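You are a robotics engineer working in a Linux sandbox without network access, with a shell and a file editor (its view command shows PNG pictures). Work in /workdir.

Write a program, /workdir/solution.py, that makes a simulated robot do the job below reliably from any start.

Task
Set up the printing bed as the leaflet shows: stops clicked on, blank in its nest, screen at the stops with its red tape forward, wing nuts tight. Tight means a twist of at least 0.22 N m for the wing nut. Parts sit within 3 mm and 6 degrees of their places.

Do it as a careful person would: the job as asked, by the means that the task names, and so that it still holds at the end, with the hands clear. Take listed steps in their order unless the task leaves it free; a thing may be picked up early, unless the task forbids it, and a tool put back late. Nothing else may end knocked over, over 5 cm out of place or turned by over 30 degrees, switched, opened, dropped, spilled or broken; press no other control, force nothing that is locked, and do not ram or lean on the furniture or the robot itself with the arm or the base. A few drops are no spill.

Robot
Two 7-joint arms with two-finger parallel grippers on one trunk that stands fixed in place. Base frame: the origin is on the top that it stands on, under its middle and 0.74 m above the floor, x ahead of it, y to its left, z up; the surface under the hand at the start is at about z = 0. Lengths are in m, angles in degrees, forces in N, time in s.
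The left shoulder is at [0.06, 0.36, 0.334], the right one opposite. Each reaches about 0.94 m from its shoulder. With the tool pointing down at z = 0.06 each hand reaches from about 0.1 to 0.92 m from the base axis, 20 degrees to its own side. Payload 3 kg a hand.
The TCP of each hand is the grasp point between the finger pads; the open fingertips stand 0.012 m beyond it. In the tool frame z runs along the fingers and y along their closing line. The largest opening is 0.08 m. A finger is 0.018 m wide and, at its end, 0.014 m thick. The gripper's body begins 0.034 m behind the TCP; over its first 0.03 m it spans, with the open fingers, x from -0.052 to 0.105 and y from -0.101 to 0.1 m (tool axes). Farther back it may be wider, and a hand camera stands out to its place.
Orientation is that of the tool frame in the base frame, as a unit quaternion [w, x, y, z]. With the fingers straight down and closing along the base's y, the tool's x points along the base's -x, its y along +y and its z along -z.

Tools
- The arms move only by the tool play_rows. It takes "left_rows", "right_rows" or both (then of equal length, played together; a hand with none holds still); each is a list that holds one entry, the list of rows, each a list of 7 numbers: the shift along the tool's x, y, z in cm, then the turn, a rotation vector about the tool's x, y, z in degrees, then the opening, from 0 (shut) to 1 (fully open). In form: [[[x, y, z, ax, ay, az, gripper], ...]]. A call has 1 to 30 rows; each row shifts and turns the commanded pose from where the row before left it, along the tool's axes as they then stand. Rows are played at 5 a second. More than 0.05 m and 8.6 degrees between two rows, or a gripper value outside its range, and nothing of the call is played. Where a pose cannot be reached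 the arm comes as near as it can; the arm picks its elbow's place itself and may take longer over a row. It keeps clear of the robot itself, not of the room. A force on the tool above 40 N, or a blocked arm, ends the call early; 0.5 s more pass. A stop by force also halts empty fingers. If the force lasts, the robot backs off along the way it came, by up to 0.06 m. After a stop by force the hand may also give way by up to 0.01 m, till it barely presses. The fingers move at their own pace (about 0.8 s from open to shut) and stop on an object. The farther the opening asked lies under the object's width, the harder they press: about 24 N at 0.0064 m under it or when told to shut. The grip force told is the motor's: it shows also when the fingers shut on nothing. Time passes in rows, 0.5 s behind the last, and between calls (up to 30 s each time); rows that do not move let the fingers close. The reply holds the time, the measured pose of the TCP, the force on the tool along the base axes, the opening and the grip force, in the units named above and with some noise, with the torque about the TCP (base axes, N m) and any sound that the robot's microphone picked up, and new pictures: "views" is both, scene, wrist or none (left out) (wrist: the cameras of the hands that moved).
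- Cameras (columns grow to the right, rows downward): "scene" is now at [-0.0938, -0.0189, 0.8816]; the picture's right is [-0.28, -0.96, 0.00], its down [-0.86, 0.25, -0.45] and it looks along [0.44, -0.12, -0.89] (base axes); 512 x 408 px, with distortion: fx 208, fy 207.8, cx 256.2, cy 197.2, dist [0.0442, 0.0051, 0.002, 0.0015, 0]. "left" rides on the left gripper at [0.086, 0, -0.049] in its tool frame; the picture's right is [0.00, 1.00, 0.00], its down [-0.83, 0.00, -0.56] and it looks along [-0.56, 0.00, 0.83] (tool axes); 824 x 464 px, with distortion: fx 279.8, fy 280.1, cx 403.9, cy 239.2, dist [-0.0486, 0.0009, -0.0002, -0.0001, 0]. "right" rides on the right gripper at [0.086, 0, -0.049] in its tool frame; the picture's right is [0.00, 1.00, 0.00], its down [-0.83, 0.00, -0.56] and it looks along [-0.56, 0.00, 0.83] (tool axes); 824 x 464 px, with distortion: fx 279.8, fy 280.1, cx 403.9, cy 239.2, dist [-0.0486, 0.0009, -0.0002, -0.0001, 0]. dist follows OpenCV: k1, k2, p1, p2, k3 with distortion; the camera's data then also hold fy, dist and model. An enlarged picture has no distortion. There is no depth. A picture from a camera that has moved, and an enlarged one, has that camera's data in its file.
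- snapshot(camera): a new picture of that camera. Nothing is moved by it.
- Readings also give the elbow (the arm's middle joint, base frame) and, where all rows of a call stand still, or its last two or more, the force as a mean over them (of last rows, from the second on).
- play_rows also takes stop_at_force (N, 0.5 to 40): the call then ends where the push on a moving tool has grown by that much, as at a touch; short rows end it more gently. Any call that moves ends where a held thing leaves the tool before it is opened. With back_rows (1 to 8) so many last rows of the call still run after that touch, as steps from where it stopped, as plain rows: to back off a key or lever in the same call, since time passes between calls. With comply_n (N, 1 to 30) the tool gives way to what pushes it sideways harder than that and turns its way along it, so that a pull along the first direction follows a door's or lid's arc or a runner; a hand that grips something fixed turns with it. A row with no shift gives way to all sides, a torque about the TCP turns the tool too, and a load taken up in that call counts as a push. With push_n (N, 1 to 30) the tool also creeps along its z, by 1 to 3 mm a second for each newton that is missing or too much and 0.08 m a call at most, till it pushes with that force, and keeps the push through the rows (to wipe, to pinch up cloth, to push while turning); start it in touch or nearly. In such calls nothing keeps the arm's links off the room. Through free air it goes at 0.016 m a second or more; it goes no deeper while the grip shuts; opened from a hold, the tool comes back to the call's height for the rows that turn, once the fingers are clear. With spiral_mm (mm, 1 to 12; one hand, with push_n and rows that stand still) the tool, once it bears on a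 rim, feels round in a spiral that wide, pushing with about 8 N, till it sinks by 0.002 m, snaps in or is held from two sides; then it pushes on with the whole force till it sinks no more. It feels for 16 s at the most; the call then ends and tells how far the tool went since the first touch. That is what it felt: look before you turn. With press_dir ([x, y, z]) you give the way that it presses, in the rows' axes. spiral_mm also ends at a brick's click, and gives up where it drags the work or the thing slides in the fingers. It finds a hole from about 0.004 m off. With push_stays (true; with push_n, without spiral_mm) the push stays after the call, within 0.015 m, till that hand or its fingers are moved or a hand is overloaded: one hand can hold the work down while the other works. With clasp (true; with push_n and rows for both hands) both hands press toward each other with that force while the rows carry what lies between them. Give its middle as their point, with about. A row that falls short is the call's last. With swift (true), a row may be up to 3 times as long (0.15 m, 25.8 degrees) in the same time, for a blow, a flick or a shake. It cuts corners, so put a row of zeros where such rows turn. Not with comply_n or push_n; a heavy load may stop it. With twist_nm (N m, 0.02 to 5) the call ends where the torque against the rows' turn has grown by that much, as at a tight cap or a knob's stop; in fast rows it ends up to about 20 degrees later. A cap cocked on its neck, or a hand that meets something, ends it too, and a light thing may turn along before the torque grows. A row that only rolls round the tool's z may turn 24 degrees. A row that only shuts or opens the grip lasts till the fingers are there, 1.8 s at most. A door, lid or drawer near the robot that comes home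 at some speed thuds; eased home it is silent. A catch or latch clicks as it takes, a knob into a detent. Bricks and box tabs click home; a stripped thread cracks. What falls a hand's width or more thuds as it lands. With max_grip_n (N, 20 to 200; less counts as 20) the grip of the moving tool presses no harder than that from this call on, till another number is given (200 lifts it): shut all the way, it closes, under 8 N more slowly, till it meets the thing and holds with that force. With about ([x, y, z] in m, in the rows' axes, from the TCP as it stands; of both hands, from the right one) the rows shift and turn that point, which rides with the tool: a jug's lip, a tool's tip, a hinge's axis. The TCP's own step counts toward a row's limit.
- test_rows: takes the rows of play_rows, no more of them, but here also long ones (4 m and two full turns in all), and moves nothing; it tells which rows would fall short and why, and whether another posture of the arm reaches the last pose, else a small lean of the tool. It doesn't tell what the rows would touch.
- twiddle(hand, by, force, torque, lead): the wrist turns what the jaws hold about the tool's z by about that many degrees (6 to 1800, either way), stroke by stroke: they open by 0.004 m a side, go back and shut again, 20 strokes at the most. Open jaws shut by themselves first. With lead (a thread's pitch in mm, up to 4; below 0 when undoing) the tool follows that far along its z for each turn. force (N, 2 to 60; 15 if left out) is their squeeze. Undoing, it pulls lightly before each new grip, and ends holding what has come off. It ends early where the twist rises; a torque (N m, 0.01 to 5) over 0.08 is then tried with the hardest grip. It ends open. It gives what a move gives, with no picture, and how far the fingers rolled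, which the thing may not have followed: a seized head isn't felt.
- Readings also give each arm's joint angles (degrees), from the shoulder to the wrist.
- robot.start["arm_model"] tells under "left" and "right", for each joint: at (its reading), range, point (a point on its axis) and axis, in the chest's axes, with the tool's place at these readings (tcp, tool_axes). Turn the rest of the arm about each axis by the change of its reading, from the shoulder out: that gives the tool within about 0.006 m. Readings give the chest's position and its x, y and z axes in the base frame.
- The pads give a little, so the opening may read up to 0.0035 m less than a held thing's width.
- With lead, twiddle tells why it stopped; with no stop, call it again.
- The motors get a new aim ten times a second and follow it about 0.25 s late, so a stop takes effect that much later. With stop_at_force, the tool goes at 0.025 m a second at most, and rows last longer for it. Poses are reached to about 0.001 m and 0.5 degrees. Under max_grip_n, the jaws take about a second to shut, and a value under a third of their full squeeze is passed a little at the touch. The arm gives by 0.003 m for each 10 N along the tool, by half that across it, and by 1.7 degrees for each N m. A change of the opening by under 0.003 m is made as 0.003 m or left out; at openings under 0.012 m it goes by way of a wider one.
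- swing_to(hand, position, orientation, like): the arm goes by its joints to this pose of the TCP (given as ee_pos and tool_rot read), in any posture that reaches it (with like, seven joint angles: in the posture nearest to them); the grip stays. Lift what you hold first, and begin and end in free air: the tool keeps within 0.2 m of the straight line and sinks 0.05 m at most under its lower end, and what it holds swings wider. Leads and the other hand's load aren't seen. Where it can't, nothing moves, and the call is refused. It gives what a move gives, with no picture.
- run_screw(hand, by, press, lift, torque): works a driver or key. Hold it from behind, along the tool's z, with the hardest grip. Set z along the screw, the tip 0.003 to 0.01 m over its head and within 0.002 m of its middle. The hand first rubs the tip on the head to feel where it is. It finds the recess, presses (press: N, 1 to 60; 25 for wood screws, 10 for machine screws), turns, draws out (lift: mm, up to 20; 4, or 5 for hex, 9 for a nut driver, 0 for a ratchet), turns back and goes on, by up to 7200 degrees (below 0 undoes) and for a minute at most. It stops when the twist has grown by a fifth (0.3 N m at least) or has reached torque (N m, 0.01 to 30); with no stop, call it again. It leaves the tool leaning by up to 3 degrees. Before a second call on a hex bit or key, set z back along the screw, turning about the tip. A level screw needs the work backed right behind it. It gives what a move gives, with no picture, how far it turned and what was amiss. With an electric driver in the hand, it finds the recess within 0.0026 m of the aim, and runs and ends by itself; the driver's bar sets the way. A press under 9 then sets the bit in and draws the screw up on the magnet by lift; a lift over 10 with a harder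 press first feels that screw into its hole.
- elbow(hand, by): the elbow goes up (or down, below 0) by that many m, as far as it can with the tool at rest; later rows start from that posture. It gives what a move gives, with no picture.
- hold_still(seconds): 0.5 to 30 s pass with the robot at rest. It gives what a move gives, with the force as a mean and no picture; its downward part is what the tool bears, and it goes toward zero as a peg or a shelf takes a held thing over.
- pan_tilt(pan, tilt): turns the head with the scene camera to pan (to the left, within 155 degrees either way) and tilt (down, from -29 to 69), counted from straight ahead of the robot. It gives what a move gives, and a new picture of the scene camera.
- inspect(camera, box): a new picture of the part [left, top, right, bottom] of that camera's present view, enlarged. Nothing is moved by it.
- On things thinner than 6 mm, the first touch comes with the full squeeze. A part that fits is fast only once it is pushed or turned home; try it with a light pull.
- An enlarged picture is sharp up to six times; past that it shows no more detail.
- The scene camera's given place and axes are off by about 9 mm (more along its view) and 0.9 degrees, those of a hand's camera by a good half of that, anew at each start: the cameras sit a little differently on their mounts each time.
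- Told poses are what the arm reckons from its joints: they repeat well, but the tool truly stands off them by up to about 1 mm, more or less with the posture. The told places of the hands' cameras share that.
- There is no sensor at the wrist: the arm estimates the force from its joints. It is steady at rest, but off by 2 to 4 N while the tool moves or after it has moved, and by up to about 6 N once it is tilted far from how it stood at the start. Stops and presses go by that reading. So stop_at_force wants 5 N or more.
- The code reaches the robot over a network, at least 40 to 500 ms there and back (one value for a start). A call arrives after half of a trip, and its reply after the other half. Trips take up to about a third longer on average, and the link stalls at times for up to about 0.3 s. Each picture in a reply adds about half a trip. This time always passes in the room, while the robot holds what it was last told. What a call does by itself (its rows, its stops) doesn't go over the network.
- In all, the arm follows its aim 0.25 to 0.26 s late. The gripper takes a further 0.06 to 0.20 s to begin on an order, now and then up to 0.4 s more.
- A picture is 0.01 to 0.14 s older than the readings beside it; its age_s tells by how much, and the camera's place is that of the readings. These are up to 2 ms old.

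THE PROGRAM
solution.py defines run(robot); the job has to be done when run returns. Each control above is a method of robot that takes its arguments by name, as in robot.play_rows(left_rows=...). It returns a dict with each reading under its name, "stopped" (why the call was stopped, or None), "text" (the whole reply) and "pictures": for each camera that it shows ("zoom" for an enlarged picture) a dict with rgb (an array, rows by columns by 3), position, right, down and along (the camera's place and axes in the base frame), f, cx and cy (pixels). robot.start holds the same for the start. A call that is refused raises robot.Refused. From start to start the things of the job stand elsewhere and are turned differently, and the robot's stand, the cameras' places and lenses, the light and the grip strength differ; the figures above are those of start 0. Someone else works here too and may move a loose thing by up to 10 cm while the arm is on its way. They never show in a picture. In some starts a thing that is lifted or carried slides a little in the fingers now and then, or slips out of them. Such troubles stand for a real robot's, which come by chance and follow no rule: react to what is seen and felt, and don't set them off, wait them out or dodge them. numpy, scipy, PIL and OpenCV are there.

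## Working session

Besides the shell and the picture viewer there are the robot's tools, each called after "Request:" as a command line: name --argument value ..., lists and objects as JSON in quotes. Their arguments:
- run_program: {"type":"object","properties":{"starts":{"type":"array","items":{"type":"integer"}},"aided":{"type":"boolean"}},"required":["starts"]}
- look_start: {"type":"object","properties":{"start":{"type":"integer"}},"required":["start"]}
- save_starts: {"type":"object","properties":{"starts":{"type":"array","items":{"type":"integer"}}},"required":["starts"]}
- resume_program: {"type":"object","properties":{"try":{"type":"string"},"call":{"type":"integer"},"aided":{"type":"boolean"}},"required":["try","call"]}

Start 0 reads:
time_s: 0.0
left_ee_pos: [0.4846, 0.0167, 0.33]
left_tool_rot: [0.0, 0.001, 1.0, 0.001]
left_wrist_force: [0.0, 0.0, 0.0]
left_wrist_torque: [0.0, 0.0, 0.0]
left_gripper_width: 0.08
left_finger_force: 0.0
left_joint angles: [35.2, -0.1, 3.7, 119.0, -0.1, 61.2, 38.9]
left_elbow: [0.124, 0.3079, 0.6501]
right_ee_pos: [0.4648, -0.3297, 0.2648]
right_tool_rot: [0.0, 0.0, 1.0, 0.0]
right_wrist_force: [0.0, 0.0, 0.0]
right_wrist_torque: [0.0, 0.0, 0.0]
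right_gripper_width: 0.08
right_finger_force: 0.1
right_joint angles: [0.0, -19.4, 4.3, 150.0, 1.9, 49.3, 2.9]
right_elbow: [0.0319, -0.354, 0.659]
chest position: [-0.0, 0.0001, 0.3341]
chest axes: [[1.0, -0.0004, 0.0], [0.0004, 1.0, 0.0], [0.0, 0.0, 1.0]]
head pan, tilt: [-16.0, 63.1]
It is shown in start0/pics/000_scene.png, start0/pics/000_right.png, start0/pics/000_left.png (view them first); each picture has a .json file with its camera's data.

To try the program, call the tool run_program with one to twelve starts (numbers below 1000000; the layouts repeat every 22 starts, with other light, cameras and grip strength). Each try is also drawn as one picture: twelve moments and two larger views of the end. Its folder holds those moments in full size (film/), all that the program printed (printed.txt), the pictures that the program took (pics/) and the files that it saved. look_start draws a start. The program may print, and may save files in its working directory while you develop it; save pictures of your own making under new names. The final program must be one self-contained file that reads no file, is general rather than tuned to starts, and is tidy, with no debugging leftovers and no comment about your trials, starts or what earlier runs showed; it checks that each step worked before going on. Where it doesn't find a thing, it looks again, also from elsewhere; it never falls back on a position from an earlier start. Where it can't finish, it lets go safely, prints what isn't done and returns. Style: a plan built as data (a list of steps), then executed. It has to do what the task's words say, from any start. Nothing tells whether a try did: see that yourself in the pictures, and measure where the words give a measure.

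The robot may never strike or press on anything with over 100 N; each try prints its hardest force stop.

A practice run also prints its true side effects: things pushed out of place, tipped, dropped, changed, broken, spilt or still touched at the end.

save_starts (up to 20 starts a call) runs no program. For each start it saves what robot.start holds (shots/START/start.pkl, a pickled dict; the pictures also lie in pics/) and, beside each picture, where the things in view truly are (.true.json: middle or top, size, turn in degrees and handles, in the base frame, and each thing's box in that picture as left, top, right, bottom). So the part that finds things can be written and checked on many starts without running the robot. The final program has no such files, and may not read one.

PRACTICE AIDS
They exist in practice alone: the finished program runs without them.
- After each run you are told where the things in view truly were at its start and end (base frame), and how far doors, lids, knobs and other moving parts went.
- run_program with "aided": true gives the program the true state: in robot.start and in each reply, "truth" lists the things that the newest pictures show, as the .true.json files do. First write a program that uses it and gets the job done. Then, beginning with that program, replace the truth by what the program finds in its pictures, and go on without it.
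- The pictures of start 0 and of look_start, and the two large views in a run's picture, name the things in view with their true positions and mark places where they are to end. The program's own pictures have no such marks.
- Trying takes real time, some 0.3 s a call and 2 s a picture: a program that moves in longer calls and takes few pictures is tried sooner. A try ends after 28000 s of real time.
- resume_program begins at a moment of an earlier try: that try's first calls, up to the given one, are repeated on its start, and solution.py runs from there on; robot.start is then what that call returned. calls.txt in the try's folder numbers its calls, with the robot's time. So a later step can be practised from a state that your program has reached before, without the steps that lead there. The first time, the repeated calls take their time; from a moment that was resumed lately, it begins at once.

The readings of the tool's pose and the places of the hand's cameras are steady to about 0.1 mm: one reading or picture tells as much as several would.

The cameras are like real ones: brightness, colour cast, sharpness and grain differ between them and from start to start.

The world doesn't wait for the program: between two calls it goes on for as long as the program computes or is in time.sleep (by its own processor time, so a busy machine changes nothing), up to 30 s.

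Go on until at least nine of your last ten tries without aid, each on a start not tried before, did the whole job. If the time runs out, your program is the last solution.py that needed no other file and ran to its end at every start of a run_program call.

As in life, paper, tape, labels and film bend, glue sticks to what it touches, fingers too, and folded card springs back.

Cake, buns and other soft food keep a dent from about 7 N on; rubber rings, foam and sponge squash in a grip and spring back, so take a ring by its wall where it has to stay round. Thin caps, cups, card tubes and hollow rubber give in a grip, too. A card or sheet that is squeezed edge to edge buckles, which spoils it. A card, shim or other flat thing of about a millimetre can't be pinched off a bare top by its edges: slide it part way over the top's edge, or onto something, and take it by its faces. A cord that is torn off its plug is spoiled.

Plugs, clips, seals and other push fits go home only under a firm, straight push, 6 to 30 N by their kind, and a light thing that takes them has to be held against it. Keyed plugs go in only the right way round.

```bash
cd /workdir; ls -laR . | head -50; cat start0/pics/*.json; nproc; free -g; python3 -V
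```

```text
.:
total 16
drwxr-xr-x  4 agent agent 4096 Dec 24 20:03 .
drwxr-xr-x 22 root  root  4096 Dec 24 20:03 ..
drwxr-xr-x  2 agent agent 4096 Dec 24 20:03 pics
drwxr-xr-x  3 agent agent 4096 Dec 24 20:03 start0

./pics:
total 8
drwxr-xr-x 2 agent agent 4096 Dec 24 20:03 .
drwxr-xr-x 4 agent agent 4096 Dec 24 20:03 ..

./start0:
total 12
drwxr-xr-x 3 agent agent 4096 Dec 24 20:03 .
drwxr-xr-x 4 agent agent 4096 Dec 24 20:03 ..
drwxr-xr-x 2 agent agent 4096 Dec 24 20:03 pics

./start0/pics:
total 1336
drwxr-xr-x 2 agent agent   4096 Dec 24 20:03 .
drwxr-xr-x 3 agent agent   4096 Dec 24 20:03 ..
-rw-r--r-- 1 agent agent    274 Jan  1  1970 000_left.json
-rw-r--r-- 1 agent agent 485335 Jan  1  1970 000_left.png
-rw-r--r-- 1 agent agent    276 Jan  1  1970 000_right.json
-rw-r--r-- 1 agent agent 570733 Jan  1  1970 000_right.png
-rw-r--r-- 1 agent agent    277 Jan  1  1970 000_scene.json
-rw-r--r-- 1 agent agent 284802 Jan  1  1970 000_scene.png
{"position": [0.3984, 0.0172, 0.3787], "right": [0.0013, 1.0, 0.0005], "down": [0.8264, -0.0014, 0.563], "along": [0.563, -0.0003, -0.8264], "f": 279.8, "cx": 403.9, "cy": 239.2, "fy": 280.1, "dist": [-0.0486, 0.0009, -0.0002, -0.0001, 0], "model": "radial", "age_s": 0.053}{"position": [0.379, -0.3295, 0.3139], "right": [0.0001, 1.0, -0.0006], "down": [0.8264, 0.0001, 0.5631], "along": [0.5631, -0.0005, -0.8264], "f": 279.8, "cx": 403.9, "cy": 239.2, "fy": 280.1, "dist": [-0.0486, 0.0009, -0.0002, -0.0001, 0], "model": "radial", "age_s": 0.027}{"position": [-0.0938, -0.0189, 0.8816], "right": [-0.2756, -0.9613, 0.0], "down": [-0.8572, 0.2457, -0.4527], "along": [0.4351, -0.1247, -0.8917], "f": 208.0, "cx": 256.2, "cy": 197.2, "fy": 207.8, "dist": [0.0442, 0.0051, 0.002, 0.0015, 0], "model": "radial", "age_s": 0.055}2
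               total        used        free      shared  buff/cache   available
Mem:               3           0           3           0           0           3
Swap:              0           0           0
Python 3.13.15
```

View /workdir/start0/pics/000_scene.png

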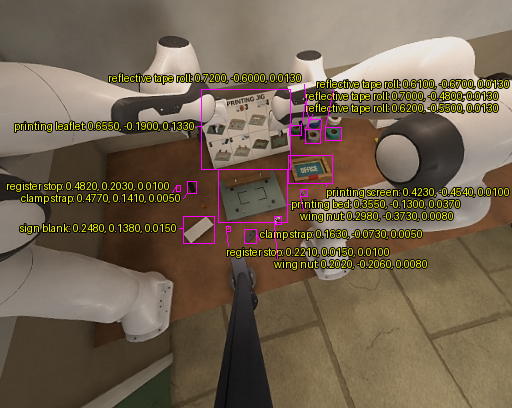

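View /workdir/start0/pics/000_right.png

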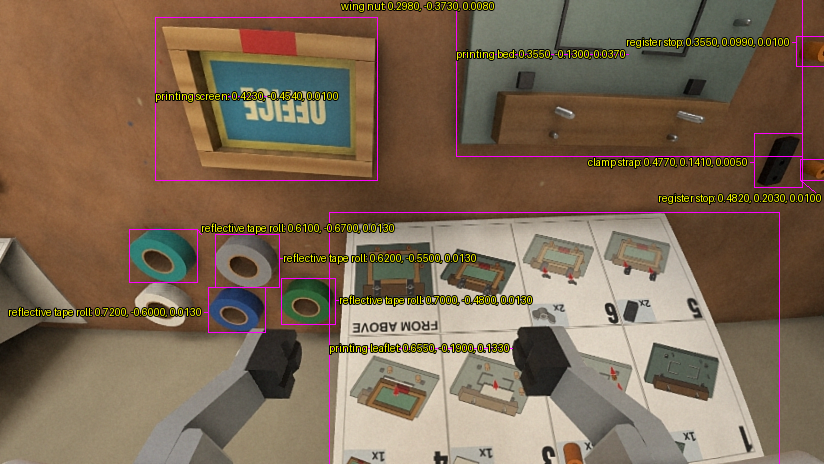

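View /workdir/start0/pics/000_left.png

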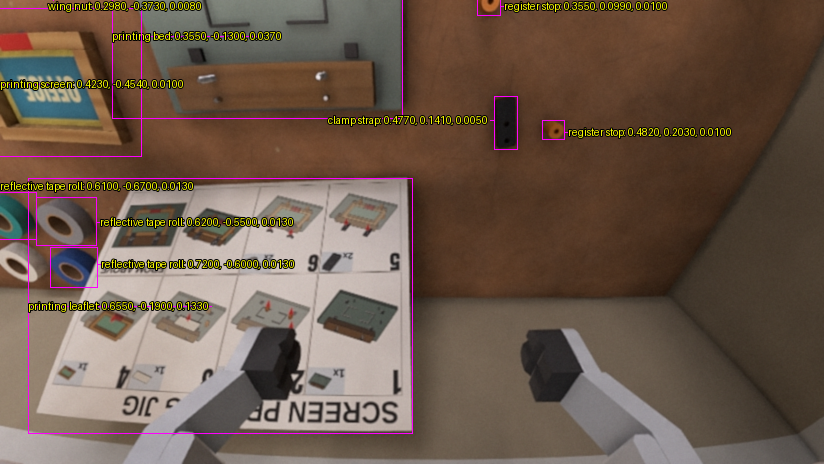

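Request:
save_starts --starts '[0,1,2,3,4,5,6,7,8,9,10,11]'

```text
shots/0: start.pkl, pics/000_scene.true.json, pics/000_right.true.json, pics/000_left.true.json
shots/1: start.pkl, pics/000_scene.true.json, pics/000_right.true.json, pics/000_left.true.json
shots/2: start.pkl, pics/000_scene.true.json, pics/000_right.true.json, pics/000_left.true.json
shots/3: start.pkl, pics/000_scene.true.json, pics/000_right.true.json, pics/000_left.true.json
shots/4: start.pkl, pics/000_scene.true.json, pics/000_right.true.json, pics/000_left.true.json
shots/5: start.pkl, pics/000_scene.true.json, pics/000_right.true.json, pics/000_left.true.json
shots/6: start.pkl, pics/000_scene.true.json, pics/000_right.true.json, pics/000_left.true.json
shots/7: start.pkl, pics/000_scene.true.json, pics/000_right.true.json, pics/000_left.true.json
shots/8: start.pkl, pics/000_scene.true.json, pics/000_right.true.json, pics/000_left.true.json
shots/9: start.pkl, pics/000_scene.true.json, pics/000_right.true.json, pics/000_left.true.json
shots/10: start.pkl, pics/000_scene.true.json, pics/000_right.true.json, pics/000_left.true.json
shots/11: start.pkl, pics/000_scene.true.json, pics/000_right.true.json, pics/000_left.true.json
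```

```bash
cd /workdir; ls -R shots/0; cat shots/0/pics/000_scene.true.json; echo; python3 -c "
import pickle
d=pickle.load(open('shots/0/start.pkl','rb'))
for k,v in d.items():
    if k=='pictures':
        for c,p in v.items(): print(c,{kk:(vv if kk!='rgb' else vv.shape) for kk,vv in p.items()})
    else: print(k,repr(v))
"
```

```text
shots/0:
pics
start.pkl

shots/0/pics:
000_left.json
000_left.png
000_left.true.json
000_right.json
000_right.png
000_right.true.json
000_scene.json
000_scene.png
000_scene.true.json
{"time_s": 0.0, "things": [{"name": "printing bed", "centre": [0.355, -0.13, 0.037], "size": [0.28, 0.21, 0.074], "yaw": -90.0, "tilt": 0, "foot_top_z": [0.0, 0.074], "box": [218, 169, 287, 222]}, {"name": "sign blank", "centre": [0.248, 0.138, 0.015], "size": [0.12, 0.055, 0.005], "yaw": -63.0, "tilt": 0, "foot_top_z": [0.012, 0.017], "box": [183, 216, 214, 243]}, {"name": "printing screen", "centre": [0.423, -0.454, 0.01], "size": [0.19, 0.13, 0.02], "yaw": -95.0, "tilt": 0, "foot_top_z": [0.0, 0.02], "box": [288, 155, 332, 183]}, {"name": "clamp strap", "centre": [0.163, -0.073, 0.005], "size": [0.024, 0.06, 0.01], "yaw": -144.0, "tilt": 0, "foot_top_z": [0.0, 0.01], "box": [244, 229, 256, 243]}, {"name": "clamp strap", "centre": [0.477, 0.141, 0.005], "size": [0.024, 0.06, 0.01], "yaw": -77.0, "tilt": 0, "foot_top_z": [0.0, 0.01], "box": [187, 181, 196, 193]}, {"name": "register stop", "centre": [0.221, 0.015, 0.01], "size": [0.018, 0.018, 0.02], "yaw": -12.0, "tilt": 0, "foot_top_z": [0.0, 0.02], "box": [226, 226, 230, 231]}, {"name": "register stop", "centre": [0.355, 0.099, 0.01], "size": [0.018, 0.018, 0.02], "yaw": 99.0, "tilt": 0, "foot_top_z": [0.0, 0.02]}, {"name": "register stop", "centre": [0.482, 0.203, 0.01], "size": [0.018, 0.018, 0.02],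 "yaw": -82.0, "tilt": 0, "foot_top_z": [0.0, 0.02], "box": [176, 185, 180, 191]}, {"name": "wing nut", "centre": [0.202, -0.206, 0.008], "size": [0.036, 0.015, 0.021], "yaw": -52.0, "tilt": 90, "foot_top_z": [0.0, 0.015], "box": [274, 216, 281, 224]}, {"name": "wing nut", "centre": [0.298, -0.373, 0.008], "size": [0.036, 0.015, 0.021], "yaw": 17.0, "tilt": 90, "foot_top_z": [0.0, 0.015], "box": [300, 189, 307, 196]}, {"name": "printing leaflet", "centre": [0.655, -0.19, 0.133], "size": [0.42, 0.193, 0.265], "yaw": -88.0, "tilt": 0, "foot_top_z": [0.0, 0.265], "box": [201, 89, 290, 169]}, {"name": "reflective tape roll", "centre": [0.62, -0.55, 0.013], "size": [0.076, 0.076, 0.025], "yaw": 180.0, "tilt": 0, "foot_top_z": [0.0, 0.025], "box": [305, 129, 320, 143]}, {"name": "reflective tape roll", "centre": [0.7, -0.48, 0.013], "size": [0.076, 0.076, 0.025], "yaw": 180.0, "tilt": 0, "foot_top_z": [0.0, 0.025], "box": [289, 125, 301, 135]}, {"name": "reflective tape roll", "centre": [0.61, -0.67, 0.013], "size": [0.076, 0.076, 0.025], "yaw": 180.0, "tilt": 0, "foot_top_z": [0.0, 0.025], "box": [325, 127, 341, 140]}, {"name": "reflective tape roll", "centre": [0.72, -0.6, 0.013], "size": [0.076, 0.076, 0.025], "yaw": 180.0, "tilt": 0, "foot_top_z": [0.0, 0.025], "box": [308, 119, 321, 129]}]}
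stopped None
text 'time_s: 0.0\nleft_ee_pos: [0.4846, 0.0167, 0.33]\nleft_tool_rot: [0.0, 0.001, 1.0, 0.001]\nleft_wrist_force: [0.0, 0.0, 0.0]\nleft_wrist_torque: [0.0, 0.0, 0.0]\nleft_gripper_width: 0.08\nleft_finger_force: 0.0\nleft_joint angles: [35.2, -0.1, 3.7, 119.0, -0.1, 61.2, 38.9]\nleft_elbow: [0.124, 0.3079, 0.6501]\nright_ee_pos: [0.4648, -0.3297, 0.2648]\nright_tool_rot: [0.0, 0.0, 1.0, 0.0]\nright_wrist_force: [0.0, 0.0, 0.0]\nright_wrist_torque: [0.0, 0.0, 0.0]\nright_gripper_width: 0.08\nright_finger_force: 0.1\nright_joint angles: [0.0, -19.4, 4.3, 150.0, 1.9, 49.3, 2.9]\nright_elbow: [0.0319, -0.354, 0.659]\nchest position: [-0.0, 0.0001, 0.3341]\nchest axes: [[1.0, -0.0004, 0.0], [0.0004, 1.0, 0.0], [0.0, 0.0, 1.0]]\nhead pan, tilt: [-16.0, 63.1]'
time_s 0.0
left_ee_pos [0.4846, 0.0167, 0.33]
left_tool_rot [0.0, 0.001, 1.0, 0.001]
left_wrist_force [0.0, 0.0, 0.0]
left_wrist_torque [0.0, 0.0, 0.0]
left_gripper_width 0.08
left_finger_force 0.0
left_joint angles [35.2, -0.1, 3.7, 119.0, -0.1, 61.2, 38.9]
left_elbow [0.124, 0.3079, 0.6501]
right_ee_pos [0.4648, -0.3297, 0.2648]
right_tool_rot [0.0, 0.0, 1.0, 0.0]
right_wrist_force [0.0, 0.0, 0.0]
right_wrist_torque [0.0, 0.0, 0.0]
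right_gripper_width 0.08
right_finger_force 0.1
right_joint angles [0.0, -19.4, 4.3, 150.0, 1.9, 49.3, 2.9]
right_elbow [0.0319, -0.354, 0.659]
chest position [-0.0, 0.0001, 0.3341]
chest axes [[1.0, -0.0004, 0.0], [0.0004, 1.0, 0.0], [0.0, 0.0, 1.0]]
head pan, tilt [-16.0, 63.1]
scene {'position': array([-0.0938, -0.0189,  0.8816]), 'right': array([-0.2756, -0.9613,  0.    ]), 'down': array([-0.8572,  0.2457, -0.4527]), 'along': array([ 0.4351, -0.1247, -0.8917]), 'f': 208.0, 'cx': 256.2, 'cy': 197.2, 'fy': 207.8, 'dist': array([0.0442, 0.0051, 0.002 , 0.0015, 0.    ]), 'model': 'radial', 'age_s': 0.055, 'rgb': (408, 512, 3)}
right {'position': array([ 0.379 , -0.3295,  0.3139]), 'right': array([ 1.e-04,  1.e+00, -6.e-04]), 'down': array([8.264e-01, 1.000e-04, 5.631e-01]), 'along': array([ 5.631e-01, -5.000e-04, -8.264e-01]), 'f': 279.8, 'cx': 403.9, 'cy': 239.2, 'fy': 280.1, 'dist': array([-0.0486,  0.0009, -0.0002, -0.0001,  0.    ]), 'model': 'radial', 'age_s': 0.027, 'rgb': (464, 824, 3)}
left {'position': array([0.3984, 0.0172, 0.3787]), 'right': array([1.3e-03, 1.0e+00, 5.0e-04]), 'down': array([ 0.8264, -0.0014,  0.563 ]), 'along': array([ 5.630e-01, -3.000e-04, -8.264e-01]), 'f': 279.8, 'cx': 403.9, 'cy': 239.2, 'fy': 280.1, 'dist': array([-0.0486,  0.0009, -0.0002, -0.0001,  0.    ]), 'model': 'radial', 'age_s': 0.053, 'rgb': (464, 824, 3)}
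arm_model {'left': {'at': [35.25, -0.12, 3.71, 118.97, -0.05, 61.19, 38.9], 'range': [[-164.0, 164.0], [-99.0, 99.0], [-164.0, 164.0], [6.0, 174.0], [-164.0, 164.0], [-33.0, 179.0], [-209.0, 119.0]], 'point': [[0.06, 0.36, 0.0], [0.06, 0.36, 0.0], [0.0595, 0.3604, 0.316], [0.1236, 0.3085, 0.3162], [0.4161, 0.072, 0.2032], [0.4161, 0.072, 0.2032], [0.4845, 0.0168, 0.0961]], 'axis': [[0.0, 0.0, -1.0], [0.5771, 0.8167, 0.0], [0.0017, -0.0012, -1.0], [0.6287, 0.7776, 0.0001], [-0.6811, 0.5507, 0.4825], [0.6291, 0.7773, 0.0009], [0.0, -0.0012, 1.0]], 'slides': [False, False, False, False, False, False, False], 'tcp': [0.4845, 0.0169, -0.0039], 'tool_axes': [[-1.0, 0.0015, 0.0], [0.0015, 1.0, 0.0012], [0.0, 0.0012, -1.0]]}, 'right': {'at': [-0.01, -19.41, 4.33, 150.02, 1.89, 49.33, 2.86], 'range': [[-164.0, 164.0], [-99.0, 99.0], [-164.0, 164.0], [6.0, 174.0], [-164.0, 164.0], [-33.0, 179.0], [-209.0, 119.0]], 'point': [[0.06, -0.36, 0.0], [0.06, -0.36, 0.0], [-0.045, -0.36, 0.2981], [0.0326, -0.3538, 0.3254], [0.3771, -0.3339, 0.1378], [0.3771, -0.3339, 0.1378], [0.465, -0.3296, 0.0308]], 'axis': [[0.0, 0.0, 1.0], [0.0001, 1.0, 0.0], [-0.3322, 0.0, 0.9432], [-0.0711, 0.9972, -0.0251], [0.7578, 0.0376, -0.6514], [-0.0497, 0.9988, -0.0001], [0.0003, -0.0001, -1.0]], 'slides': [False, False, False, False, False, False, False], 'tcp': [0.465, -0.3296, -0.0692], 'tool_axes': [[-1.0, 0.0002, -0.0003], [0.0002, 1.0, -0.0001], [0.0003, -0.0001, -1.0]]}}
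```

Request:
save_starts --starts '[12,13,14,15,16,17,18,19,20,21]'

```text
shots/12: start.pkl, pics/000_scene.true.json, pics/000_right.true.json, pics/000_left.true.json
shots/13: start.pkl, pics/000_scene.true.json, pics/000_right.true.json, pics/000_left.true.json
shots/14: start.pkl, pics/000_scene.true.json, pics/000_right.true.json, pics/000_left.true.json
shots/15: start.pkl, pics/000_scene.true.json, pics/000_right.true.json, pics/000_left.true.json
shots/16: start.pkl, pics/000_scene.true.json, pics/000_right.true.json, pics/000_left.true.json
shots/17: start.pkl, pics/000_scene.true.json, pics/000_right.true.json, pics/000_left.true.json
shots/18: start.pkl, pics/000_scene.true.json, pics/000_right.true.json, pics/000_left.true.json
shots/19: start.pkl, pics/000_scene.true.json, pics/000_right.true.json, pics/000_left.true.json
shots/20: start.pkl, pics/000_scene.true.json, pics/000_right.true.json, pics/000_left.true.json
shots/21: start.pkl, pics/000_scene.true.json, pics/000_right.true.json, pics/000_left.true.json
```

```bash
cd /workdir; python3 -c "
import json,pickle
for s in range(22):
    th={}
    for c in ['scene','left','right']:
        for t in json.load(open(f'shots/{s}/pics/000_{c}.true.json'))['things']:
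            th[(t['name'],tuple(t['centre']))]=t
    d=pickle.load(open(f'shots/{s}/start.pkl','rb'))
    print('==',s,d['left_ee_pos'],d['right_ee_pos'],d['head pan, tilt'],d['chest position'])
    for k,t in sorted(th.items()):
        if 'tape' in k[0]: continue
        print('  ',t['name'],t['centre'],t['size'],t['yaw'],t['tilt'])
" > /tmp/all.txt; head -90 /tmp/all.txt; grep -E 'bed|==' /tmp/all.txt; awk '{print $1,$2}' /tmp/all.txt | grep -v == | sort | uniq -c
python3 -c "
from PIL import Image
W=Image.new('RGB',(512*4,408*3))
for s in range(12):
    W.paste(Image.open(f'/workdir/shots/{s}/pics/000_scene.png'),((s%4)*512,(s//4)*408))
W.save('/tmp/m.png')"
```

```text
== 0 [0.4846, 0.0167, 0.33] [0.4648, -0.3297, 0.2648] [-16.0, 63.1] [-0.0, 0.0001, 0.3341]
   clamp strap [0.163, -0.073, 0.005] [0.024, 0.06, 0.01] -144.0 0
   clamp strap [0.477, 0.141, 0.005] [0.024, 0.06, 0.01] -77.0 0
   printing bed [0.355, -0.13, 0.037] [0.28, 0.21, 0.074] -90.0 0
   printing leaflet [0.655, -0.19, 0.133] [0.42, 0.193, 0.265] -88.0 0
   printing screen [0.423, -0.454, 0.01] [0.19, 0.13, 0.02] -95.0 0
   register stop [0.221, 0.015, 0.01] [0.018, 0.018, 0.02] -12.0 0
   register stop [0.355, 0.099, 0.01] [0.018, 0.018, 0.02] 99.0 0
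   register stop [0.482, 0.203, 0.01] [0.018, 0.018, 0.02] -82.0 0
   sign blank [0.248, 0.138, 0.015] [0.12, 0.055, 0.005] -63.0 0
   wing nut [0.202, -0.206, 0.008] [0.036, 0.015, 0.021] -52.0 90
   wing nut [0.298, -0.373, 0.008] [0.036, 0.015, 0.021] 17.0 90
== 1 [0.5525, 0.0051, 0.3473] [0.4778, -0.4521, 0.3371] [-14.9, 62.0] [-0.0, -0.0001, 0.3341]
   clamp strap [0.282, 0.255, 0.005] [0.024, 0.06, 0.01] -22.0 0
   clamp strap [0.376, 0.178, 0.005] [0.024, 0.06, 0.01] 131.0 0
   printing bed [0.355, -0.13, 0.037] [0.28, 0.21, 0.074] -90.0 0
   printing leaflet [0.642, -0.017, 0.133] [0.42, 0.193, 0.265] -80.0 0
   printing screen [0.438, -0.44, 0.01] [0.19, 0.13, 0.02] -121.0 0
   register stop [0.381, 0.1, 0.01] [0.018, 0.018, 0.02] -50.0 0
   register stop [0.436, 0.087, 0.01] [0.018, 0.018, 0.02] 101.0 0
   register stop [0.464, 0.184, 0.01] [0.018, 0.018, 0.02] -105.0 0
   sign blank [0.251, 0.137, 0.015] [0.12, 0.055, 0.005] -76.0 0
   wing nut [0.263, -0.373, 0.008] [0.036, 0.015, 0.021] 89.0 90
== 2 [0.5244, 0.0186, 0.3044] [0.4372, -0.3002, 0.3421] [-13.3, 61.5] [-0.0001, 0.0, 0.3341]
   clamp strap [0.44, 0.137, 0.005] [0.024, 0.06, 0.01] 17.0 0
   clamp strap [0.526, 0.092, 0.005] [0.024, 0.06, 0.01] -33.0 0
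   printing bed [0.334, -0.082, 0.037] [0.28, 0.21, 0.074] 10.0 0
   printing leaflet [0.679, -0.08, 0.133] [0.42, 0.193, 0.265] -90.0 0
   printing screen [0.394, -0.406, 0.01] [0.19, 0.13, 0.02] 83.0 0
   register stop [0.364, 0.082, 0.01] [0.018, 0.018, 0.02] -88.0 0
   register stop [0.373, 0.125, 0.01] [0.018, 0.018, 0.02] -72.0 0
   register stop [0.5, 0.262, 0.01] [0.018, 0.018, 0.02] 144.0 0
   sign blank [0.257, 0.128, 0.015] [0.12, 0.055, 0.005] -115.0 0
   wing nut [0.183, -0.356, 0.008] [0.036, 0.015, 0.021] -7.0 90
   wing nut [0.258, -0.298, 0.008] [0.036, 0.015, 0.021] 109.0 90
== 3 [0.5574, 0.0533, 0.2614] [0.3965, -0.43, 0.289] [-10.5, 64.6] [-0.0001, -0.0001, 0.334]
   clamp strap [0.132, -0.036, 0.005] [0.024, 0.06, 0.01] 149.0 0
   clamp strap [0.506, 0.07, 0.005] [0.024, 0.06, 0.01] 84.0 0
   printing bed [0.355, -0.13, 0.037] [0.28, 0.21, 0.074] -90.0 0
   printing leaflet [0.681, -0.096, 0.133] [0.42, 0.193, 0.265] -90.0 0
   printing screen [0.44, -0.422, 0.01] [0.19, 0.13, 0.02] -177.0 0
   register stop [0.274, 0.049, 0.01] [0.018, 0.018, 0.02] -151.0 0
   register stop [0.32, 0.07, 0.01] [0.018, 0.018, 0.02] 177.0 0
   register stop [0.442, 0.107, 0.01] [0.018, 0.018, 0.02] 165.0 0
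   sign blank [0.283, 0.164, 0.015] [0.12, 0.055, 0.005] -88.0 0
   wing nut [0.226, -0.49, 0.008] [0.036, 0.015, 0.021] 141.0 90
   wing nut [0.296, -0.363, 0.008] [0.036, 0.015, 0.021] -3.0 90
== 4 [0.5989, 0.0205, 0.3318] [0.4396, -0.5039, 0.3357] [-14.8, 64.9] [-0.0, 0.0, 0.334]
   clamp strap [0.101, 0.059, 0.005] [0.024, 0.06, 0.01] 28.0 0
   clamp strap [0.519, 0.058, 0.005] [0.024, 0.06, 0.01] -173.0 0
   printing bed [0.361, -0.112, 0.037] [0.28, 0.21, 0.074] 86.0 0
   printing leaflet [0.677, -0.127, 0.133] [0.42, 0.193, 0.265] -90.0 0
   printing screen [0.455, -0.428, 0.01] [0.19, 0.13, 0.02] -82.0 0
   register stop [0.343, 0.065, 0.01] [0.018, 0.018, 0.02] 165.0 0
   register stop [0.349, 0.105, 0.01] [0.018, 0.018, 0.02] -38.0 0
   register stop [0.455, 0.108, 0.01] [0.018, 0.018, 0.02] 148.0 0
   sign blank [0.268, 0.155, 0.015] [0.12, 0.055, 0.005] -105.0 0
   wing nut [0.316, -0.339, 0.008] [0.036, 0.015, 0.021] 100.0 90
== 5 [0.4388, 0.5086, 0.3202] [0.5346, 0.1065, 0.2721] [33.4, 56.2] [0.0001, -0.0002, 0.3341]
   clamp strap [0.42, 0.775, 0.005] [0.024, 0.06, 0.01] 80.0 0
   clamp strap [0.52, 0.742, 0.005] [0.024, 0.06, 0.01] 53.0 0
   printing bed [0.325, 0.493, 0.037] [0.28, 0.21, 0.074] 166.0 0
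   printing leaflet [0.679, 0.47, 0.133] [0.42, 0.193, 0.265] -90.0 0
   printing screen [0.444, 0.101, 0.01] [0.19, 0.13, 0.02] -106.0 0
   register stop [0.339, 0.868, 0.01] [0.018, 0.018, 0.02] 111.0 0
   register stop [0.418, 0.706, 0.01] [0.018, 0.018, 0.02] -108.0 0
   register stop [0.439, 0.663, 0.01] [0.018, 0.018, 0.02] -50.0 0
   sign blank [0.303, 0.774, 0.015] [0.12, 0.055, 0.005] -101.0 0
   wing nut [0.28, 0.323, 0.008] [0.036, 0.015, 0.021] 92.0 90
   wing nut [0.316, 0.212, 0.008] [0.036, 0.015, 0.021] 132.0 90
== 6 [0.6205, 0.0949, 0.2833] [0.4113, -0.3801, 0.3542] [-15.3, 63.6] [-0.0001, -0.0, 0.3342]
   clamp strap [0.17, 0.093, 0.005] [0.024, 0.06, 0.01] 149.0 0
   clamp strap [0.519, 0.189, 0.005] [0.024, 0.06, 0.01] -74.0 0
   printing bed [0.414, -0.137, 0.037] [0.28, 0.21, 0.074] -1.0 0
   printing leaflet [0.679, -0.13, 0.133] [0.42, 0.193, 0.265] -90.0 0
   printing screen [0.404, -0.405, 0.01] [0.19, 0.13, 0.02] 45.0 0
   register stop [0.261, 0.005, 0.01] [0.018, 0.018, 0.02] 31.0 0
   register stop [0.368, 0.049, 0.01] [0.018, 0.018, 0.02] -116.0 0
   register stop [0.424, 0.263, 0.01] [0.018, 0.018, 0.02] -55.0 0
   sign blank [0.264, 0.113, 0.015] [0.12, 0.055, 0.005] -88.0 0
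   wing nut [0.153, -0.231, 0.008] [0.036, 0.015, 0.021] 146.0 90
== 7 [0.5725, 0.035, 0.3237] [0.4141, -0.5415, 0.3029] [-18.2, 61.1] [-0.0, 0.0, 0.334]
   clamp strap [0.391, 0.312, 0.005] [0.024, 0.06, 0.01] 157.0 0
   clamp strap [0.48, 0.075, 0.005] [0.024, 0.06, 0.01] -144.0 0
   printing bed [0.428, -0.174, 0.037] [0.28, 0.21, 0.074] -75.0 0
   printing leaflet [0.679, -0.13, 0.133] [0.42, 0.193, 0.265] -90.0 0
   printing screen [0.392, -0.522, 0.01] [0.19, 0.13, 0.02] -56.0 0
   register stop [0.458, 0.158, 0.01] [0.018, 0.018, 0.02] -117.0 0
   sign blank [0.238, 0.145, 0.015] [0.12, 0.055, 0.005] -87.0 0
   steel die [0.285, -0.83, 0.008] [0.032, 0.068, 0.016] -93.0 0
== 0 [0.4846, 0.0167, 0.33] [0.4648, -0.3297, 0.2648] [-16.0, 63.1] [-0.0, 0.0001, 0.3341]
   printing bed [0.355, -0.13, 0.037] [0.28, 0.21, 0.074] -90.0 0
== 1 [0.5525, 0.0051, 0.3473] [0.4778, -0.4521, 0.3371] [-14.9, 62.0] [-0.0, -0.0001, 0.3341]
   printing bed [0.355, -0.13, 0.037] [0.28, 0.21, 0.074] -90.0 0
== 2 [0.5244, 0.0186, 0.3044] [0.4372, -0.3002, 0.3421] [-13.3, 61.5] [-0.0001, 0.0, 0.3341]
   printing bed [0.334, -0.082, 0.037] [0.28, 0.21, 0.074] 10.0 0
== 3 [0.5574, 0.0533, 0.2614] [0.3965, -0.43, 0.289] [-10.5, 64.6] [-0.0001, -0.0001, 0.334]
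   printing bed [0.355, -0.13, 0.037] [0.28, 0.21, 0.074] -90.0 0
== 4 [0.5989, 0.0205, 0.3318] [0.4396, -0.5039, 0.3357] [-14.8, 64.9] [-0.0, 0.0, 0.334]
   printing bed [0.361, -0.112, 0.037] [0.28, 0.21, 0.074] 86.0 0
== 5 [0.4388, 0.5086, 0.3202] [0.5346, 0.1065, 0.2721] [33.4, 56.2] [0.0001, -0.0002, 0.3341]
   printing bed [0.325, 0.493, 0.037] [0.28, 0.21, 0.074] 166.0 0
== 6 [0.6205, 0.0949, 0.2833] [0.4113, -0.3801, 0.3542] [-15.3, 63.6] [-0.0001, -0.0, 0.3342]
   printing bed [0.414, -0.137, 0.037] [0.28, 0.21, 0.074] -1.0 0
== 7 [0.5725, 0.035, 0.3237] [0.4141, -0.5415, 0.3029] [-18.2, 61.1] [-0.0, 0.0, 0.334]
   printing bed [0.428, -0.174, 0.037] [0.28, 0.21, 0.074] -75.0 0
== 8 [0.5238, -0.0205, 0.3494] [0.4939, -0.4585, 0.3523] [-10.5, 64.3] [-0.0001, -0.0, 0.334]
   printing bed [0.308, -0.117, 0.037] [0.28, 0.21, 0.074] -169.0 0
== 9 [0.6049, 0.0369, 0.2841] [0.4305, -0.4735, 0.3544] [-18.2, 61.9] [-0.0, 0.0001, 0.334]
   printing bed [0.401, -0.149, 0.037] [0.28, 0.21, 0.074] 173.0 0
== 10 [0.5303, 0.2153, 0.3235] [0.525, -0.2339, 0.3172] [-3.7, 64.6] [-0.0001, -0.0001, 0.3339]
   printing bed [0.382, -0.036, 0.037] [0.28, 0.21, 0.074] -171.0 0
== 11 [0.4924, 0.2018, 0.3021] [0.5561, -0.342, 0.2752] [-9.7, 64.2] [0.0001, 0.0, 0.3339]
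   printing bed [0.305, -0.071, 0.037] [0.28, 0.21, 0.074] 10.0 0
== 12 [0.5228, 0.0255, 0.2994] [0.4251, -0.3514, 0.3458] [-17.8, 61.8] [0.0001, -0.0001, 0.334]
   printing bed [0.358, -0.115, 0.037] [0.28, 0.21, 0.074] -1.0 0
== 13 [0.5331, 0.1426, 0.3055] [0.6153, -0.2692, 0.3527] [-3.9, 64.3] [-0.0, 0.0, 0.3339]
   printing bed [0.332, -0.007, 0.037] [0.28, 0.21, 0.074] -170.0 0
== 14 [0.6037, 0.0297, 0.3103] [0.5094, -0.4378, 0.2557] [-3.3, 62.5] [0.0, -0.0, 0.3339]
   printing bed [0.305, -0.08, 0.037] [0.28, 0.21, 0.074] -90.0 0
== 15 [0.5546, 0.0766, 0.3422] [0.4942, -0.4796, 0.3575] [-12.6, 63.1] [0.0, 0.0, 0.334]
   printing bed [0.293, -0.158, 0.037] [0.28, 0.21, 0.074] -174.0 0
== 16 [0.566, 0.17, 0.3209] [0.6324, -0.2921, 0.2844] [-7.2, 64.9] [0.0, -0.0, 0.334]
   printing bed [0.325, -0.021, 0.037] [0.28, 0.21, 0.074] -172.0 0
== 17 [0.5906, 0.1481, 0.3244] [0.4458, -0.3195, 0.3291] [-13.2, 65.2] [-0.0, 0.0, 0.3339]
   printing bed [0.343, -0.088, 0.037] [0.28, 0.21, 0.074] 17.0 0
== 18 [0.6361, 0.0576, 0.2816] [0.4972, -0.3312, 0.3252] [-10.8, 64.5] [-0.0, 0.0001, 0.3341]
   printing bed [0.397, -0.093, 0.037] [0.28, 0.21, 0.074] -93.0 0
== 19 [0.5167, -0.0417, 0.3565] [0.4784, -0.4641, 0.3367] [-10.0, 63.2] [0.0001, 0.0003, 0.334]
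   printing bed [0.341, -0.179, 0.037] [0.28, 0.21, 0.074] -1.0 0
== 20 [0.5962, 0.1036, 0.3217] [0.4595, -0.49, 0.3056] [-18.8, 61.2] [0.0001, -0.0, 0.3341]
   printing bed [0.39, -0.137, 0.037] [0.28, 0.21, 0.074] 167.0 0
== 21 [0.5534, 0.1921, 0.3059] [0.626, -0.3118, 0.2858] [-6.1, 61.3] [-0.0001, 0.0, 0.334]
   printing bed [0.391, -0.039, 0.037] [0.28, 0.21, 0.074] -9.0 0
     44 clamp strap
     22 printing bed
     22 printing leaflet
     22 printing screen
     64 register stop
     22 sign blank
      2 steel die
     37 wing nut
```

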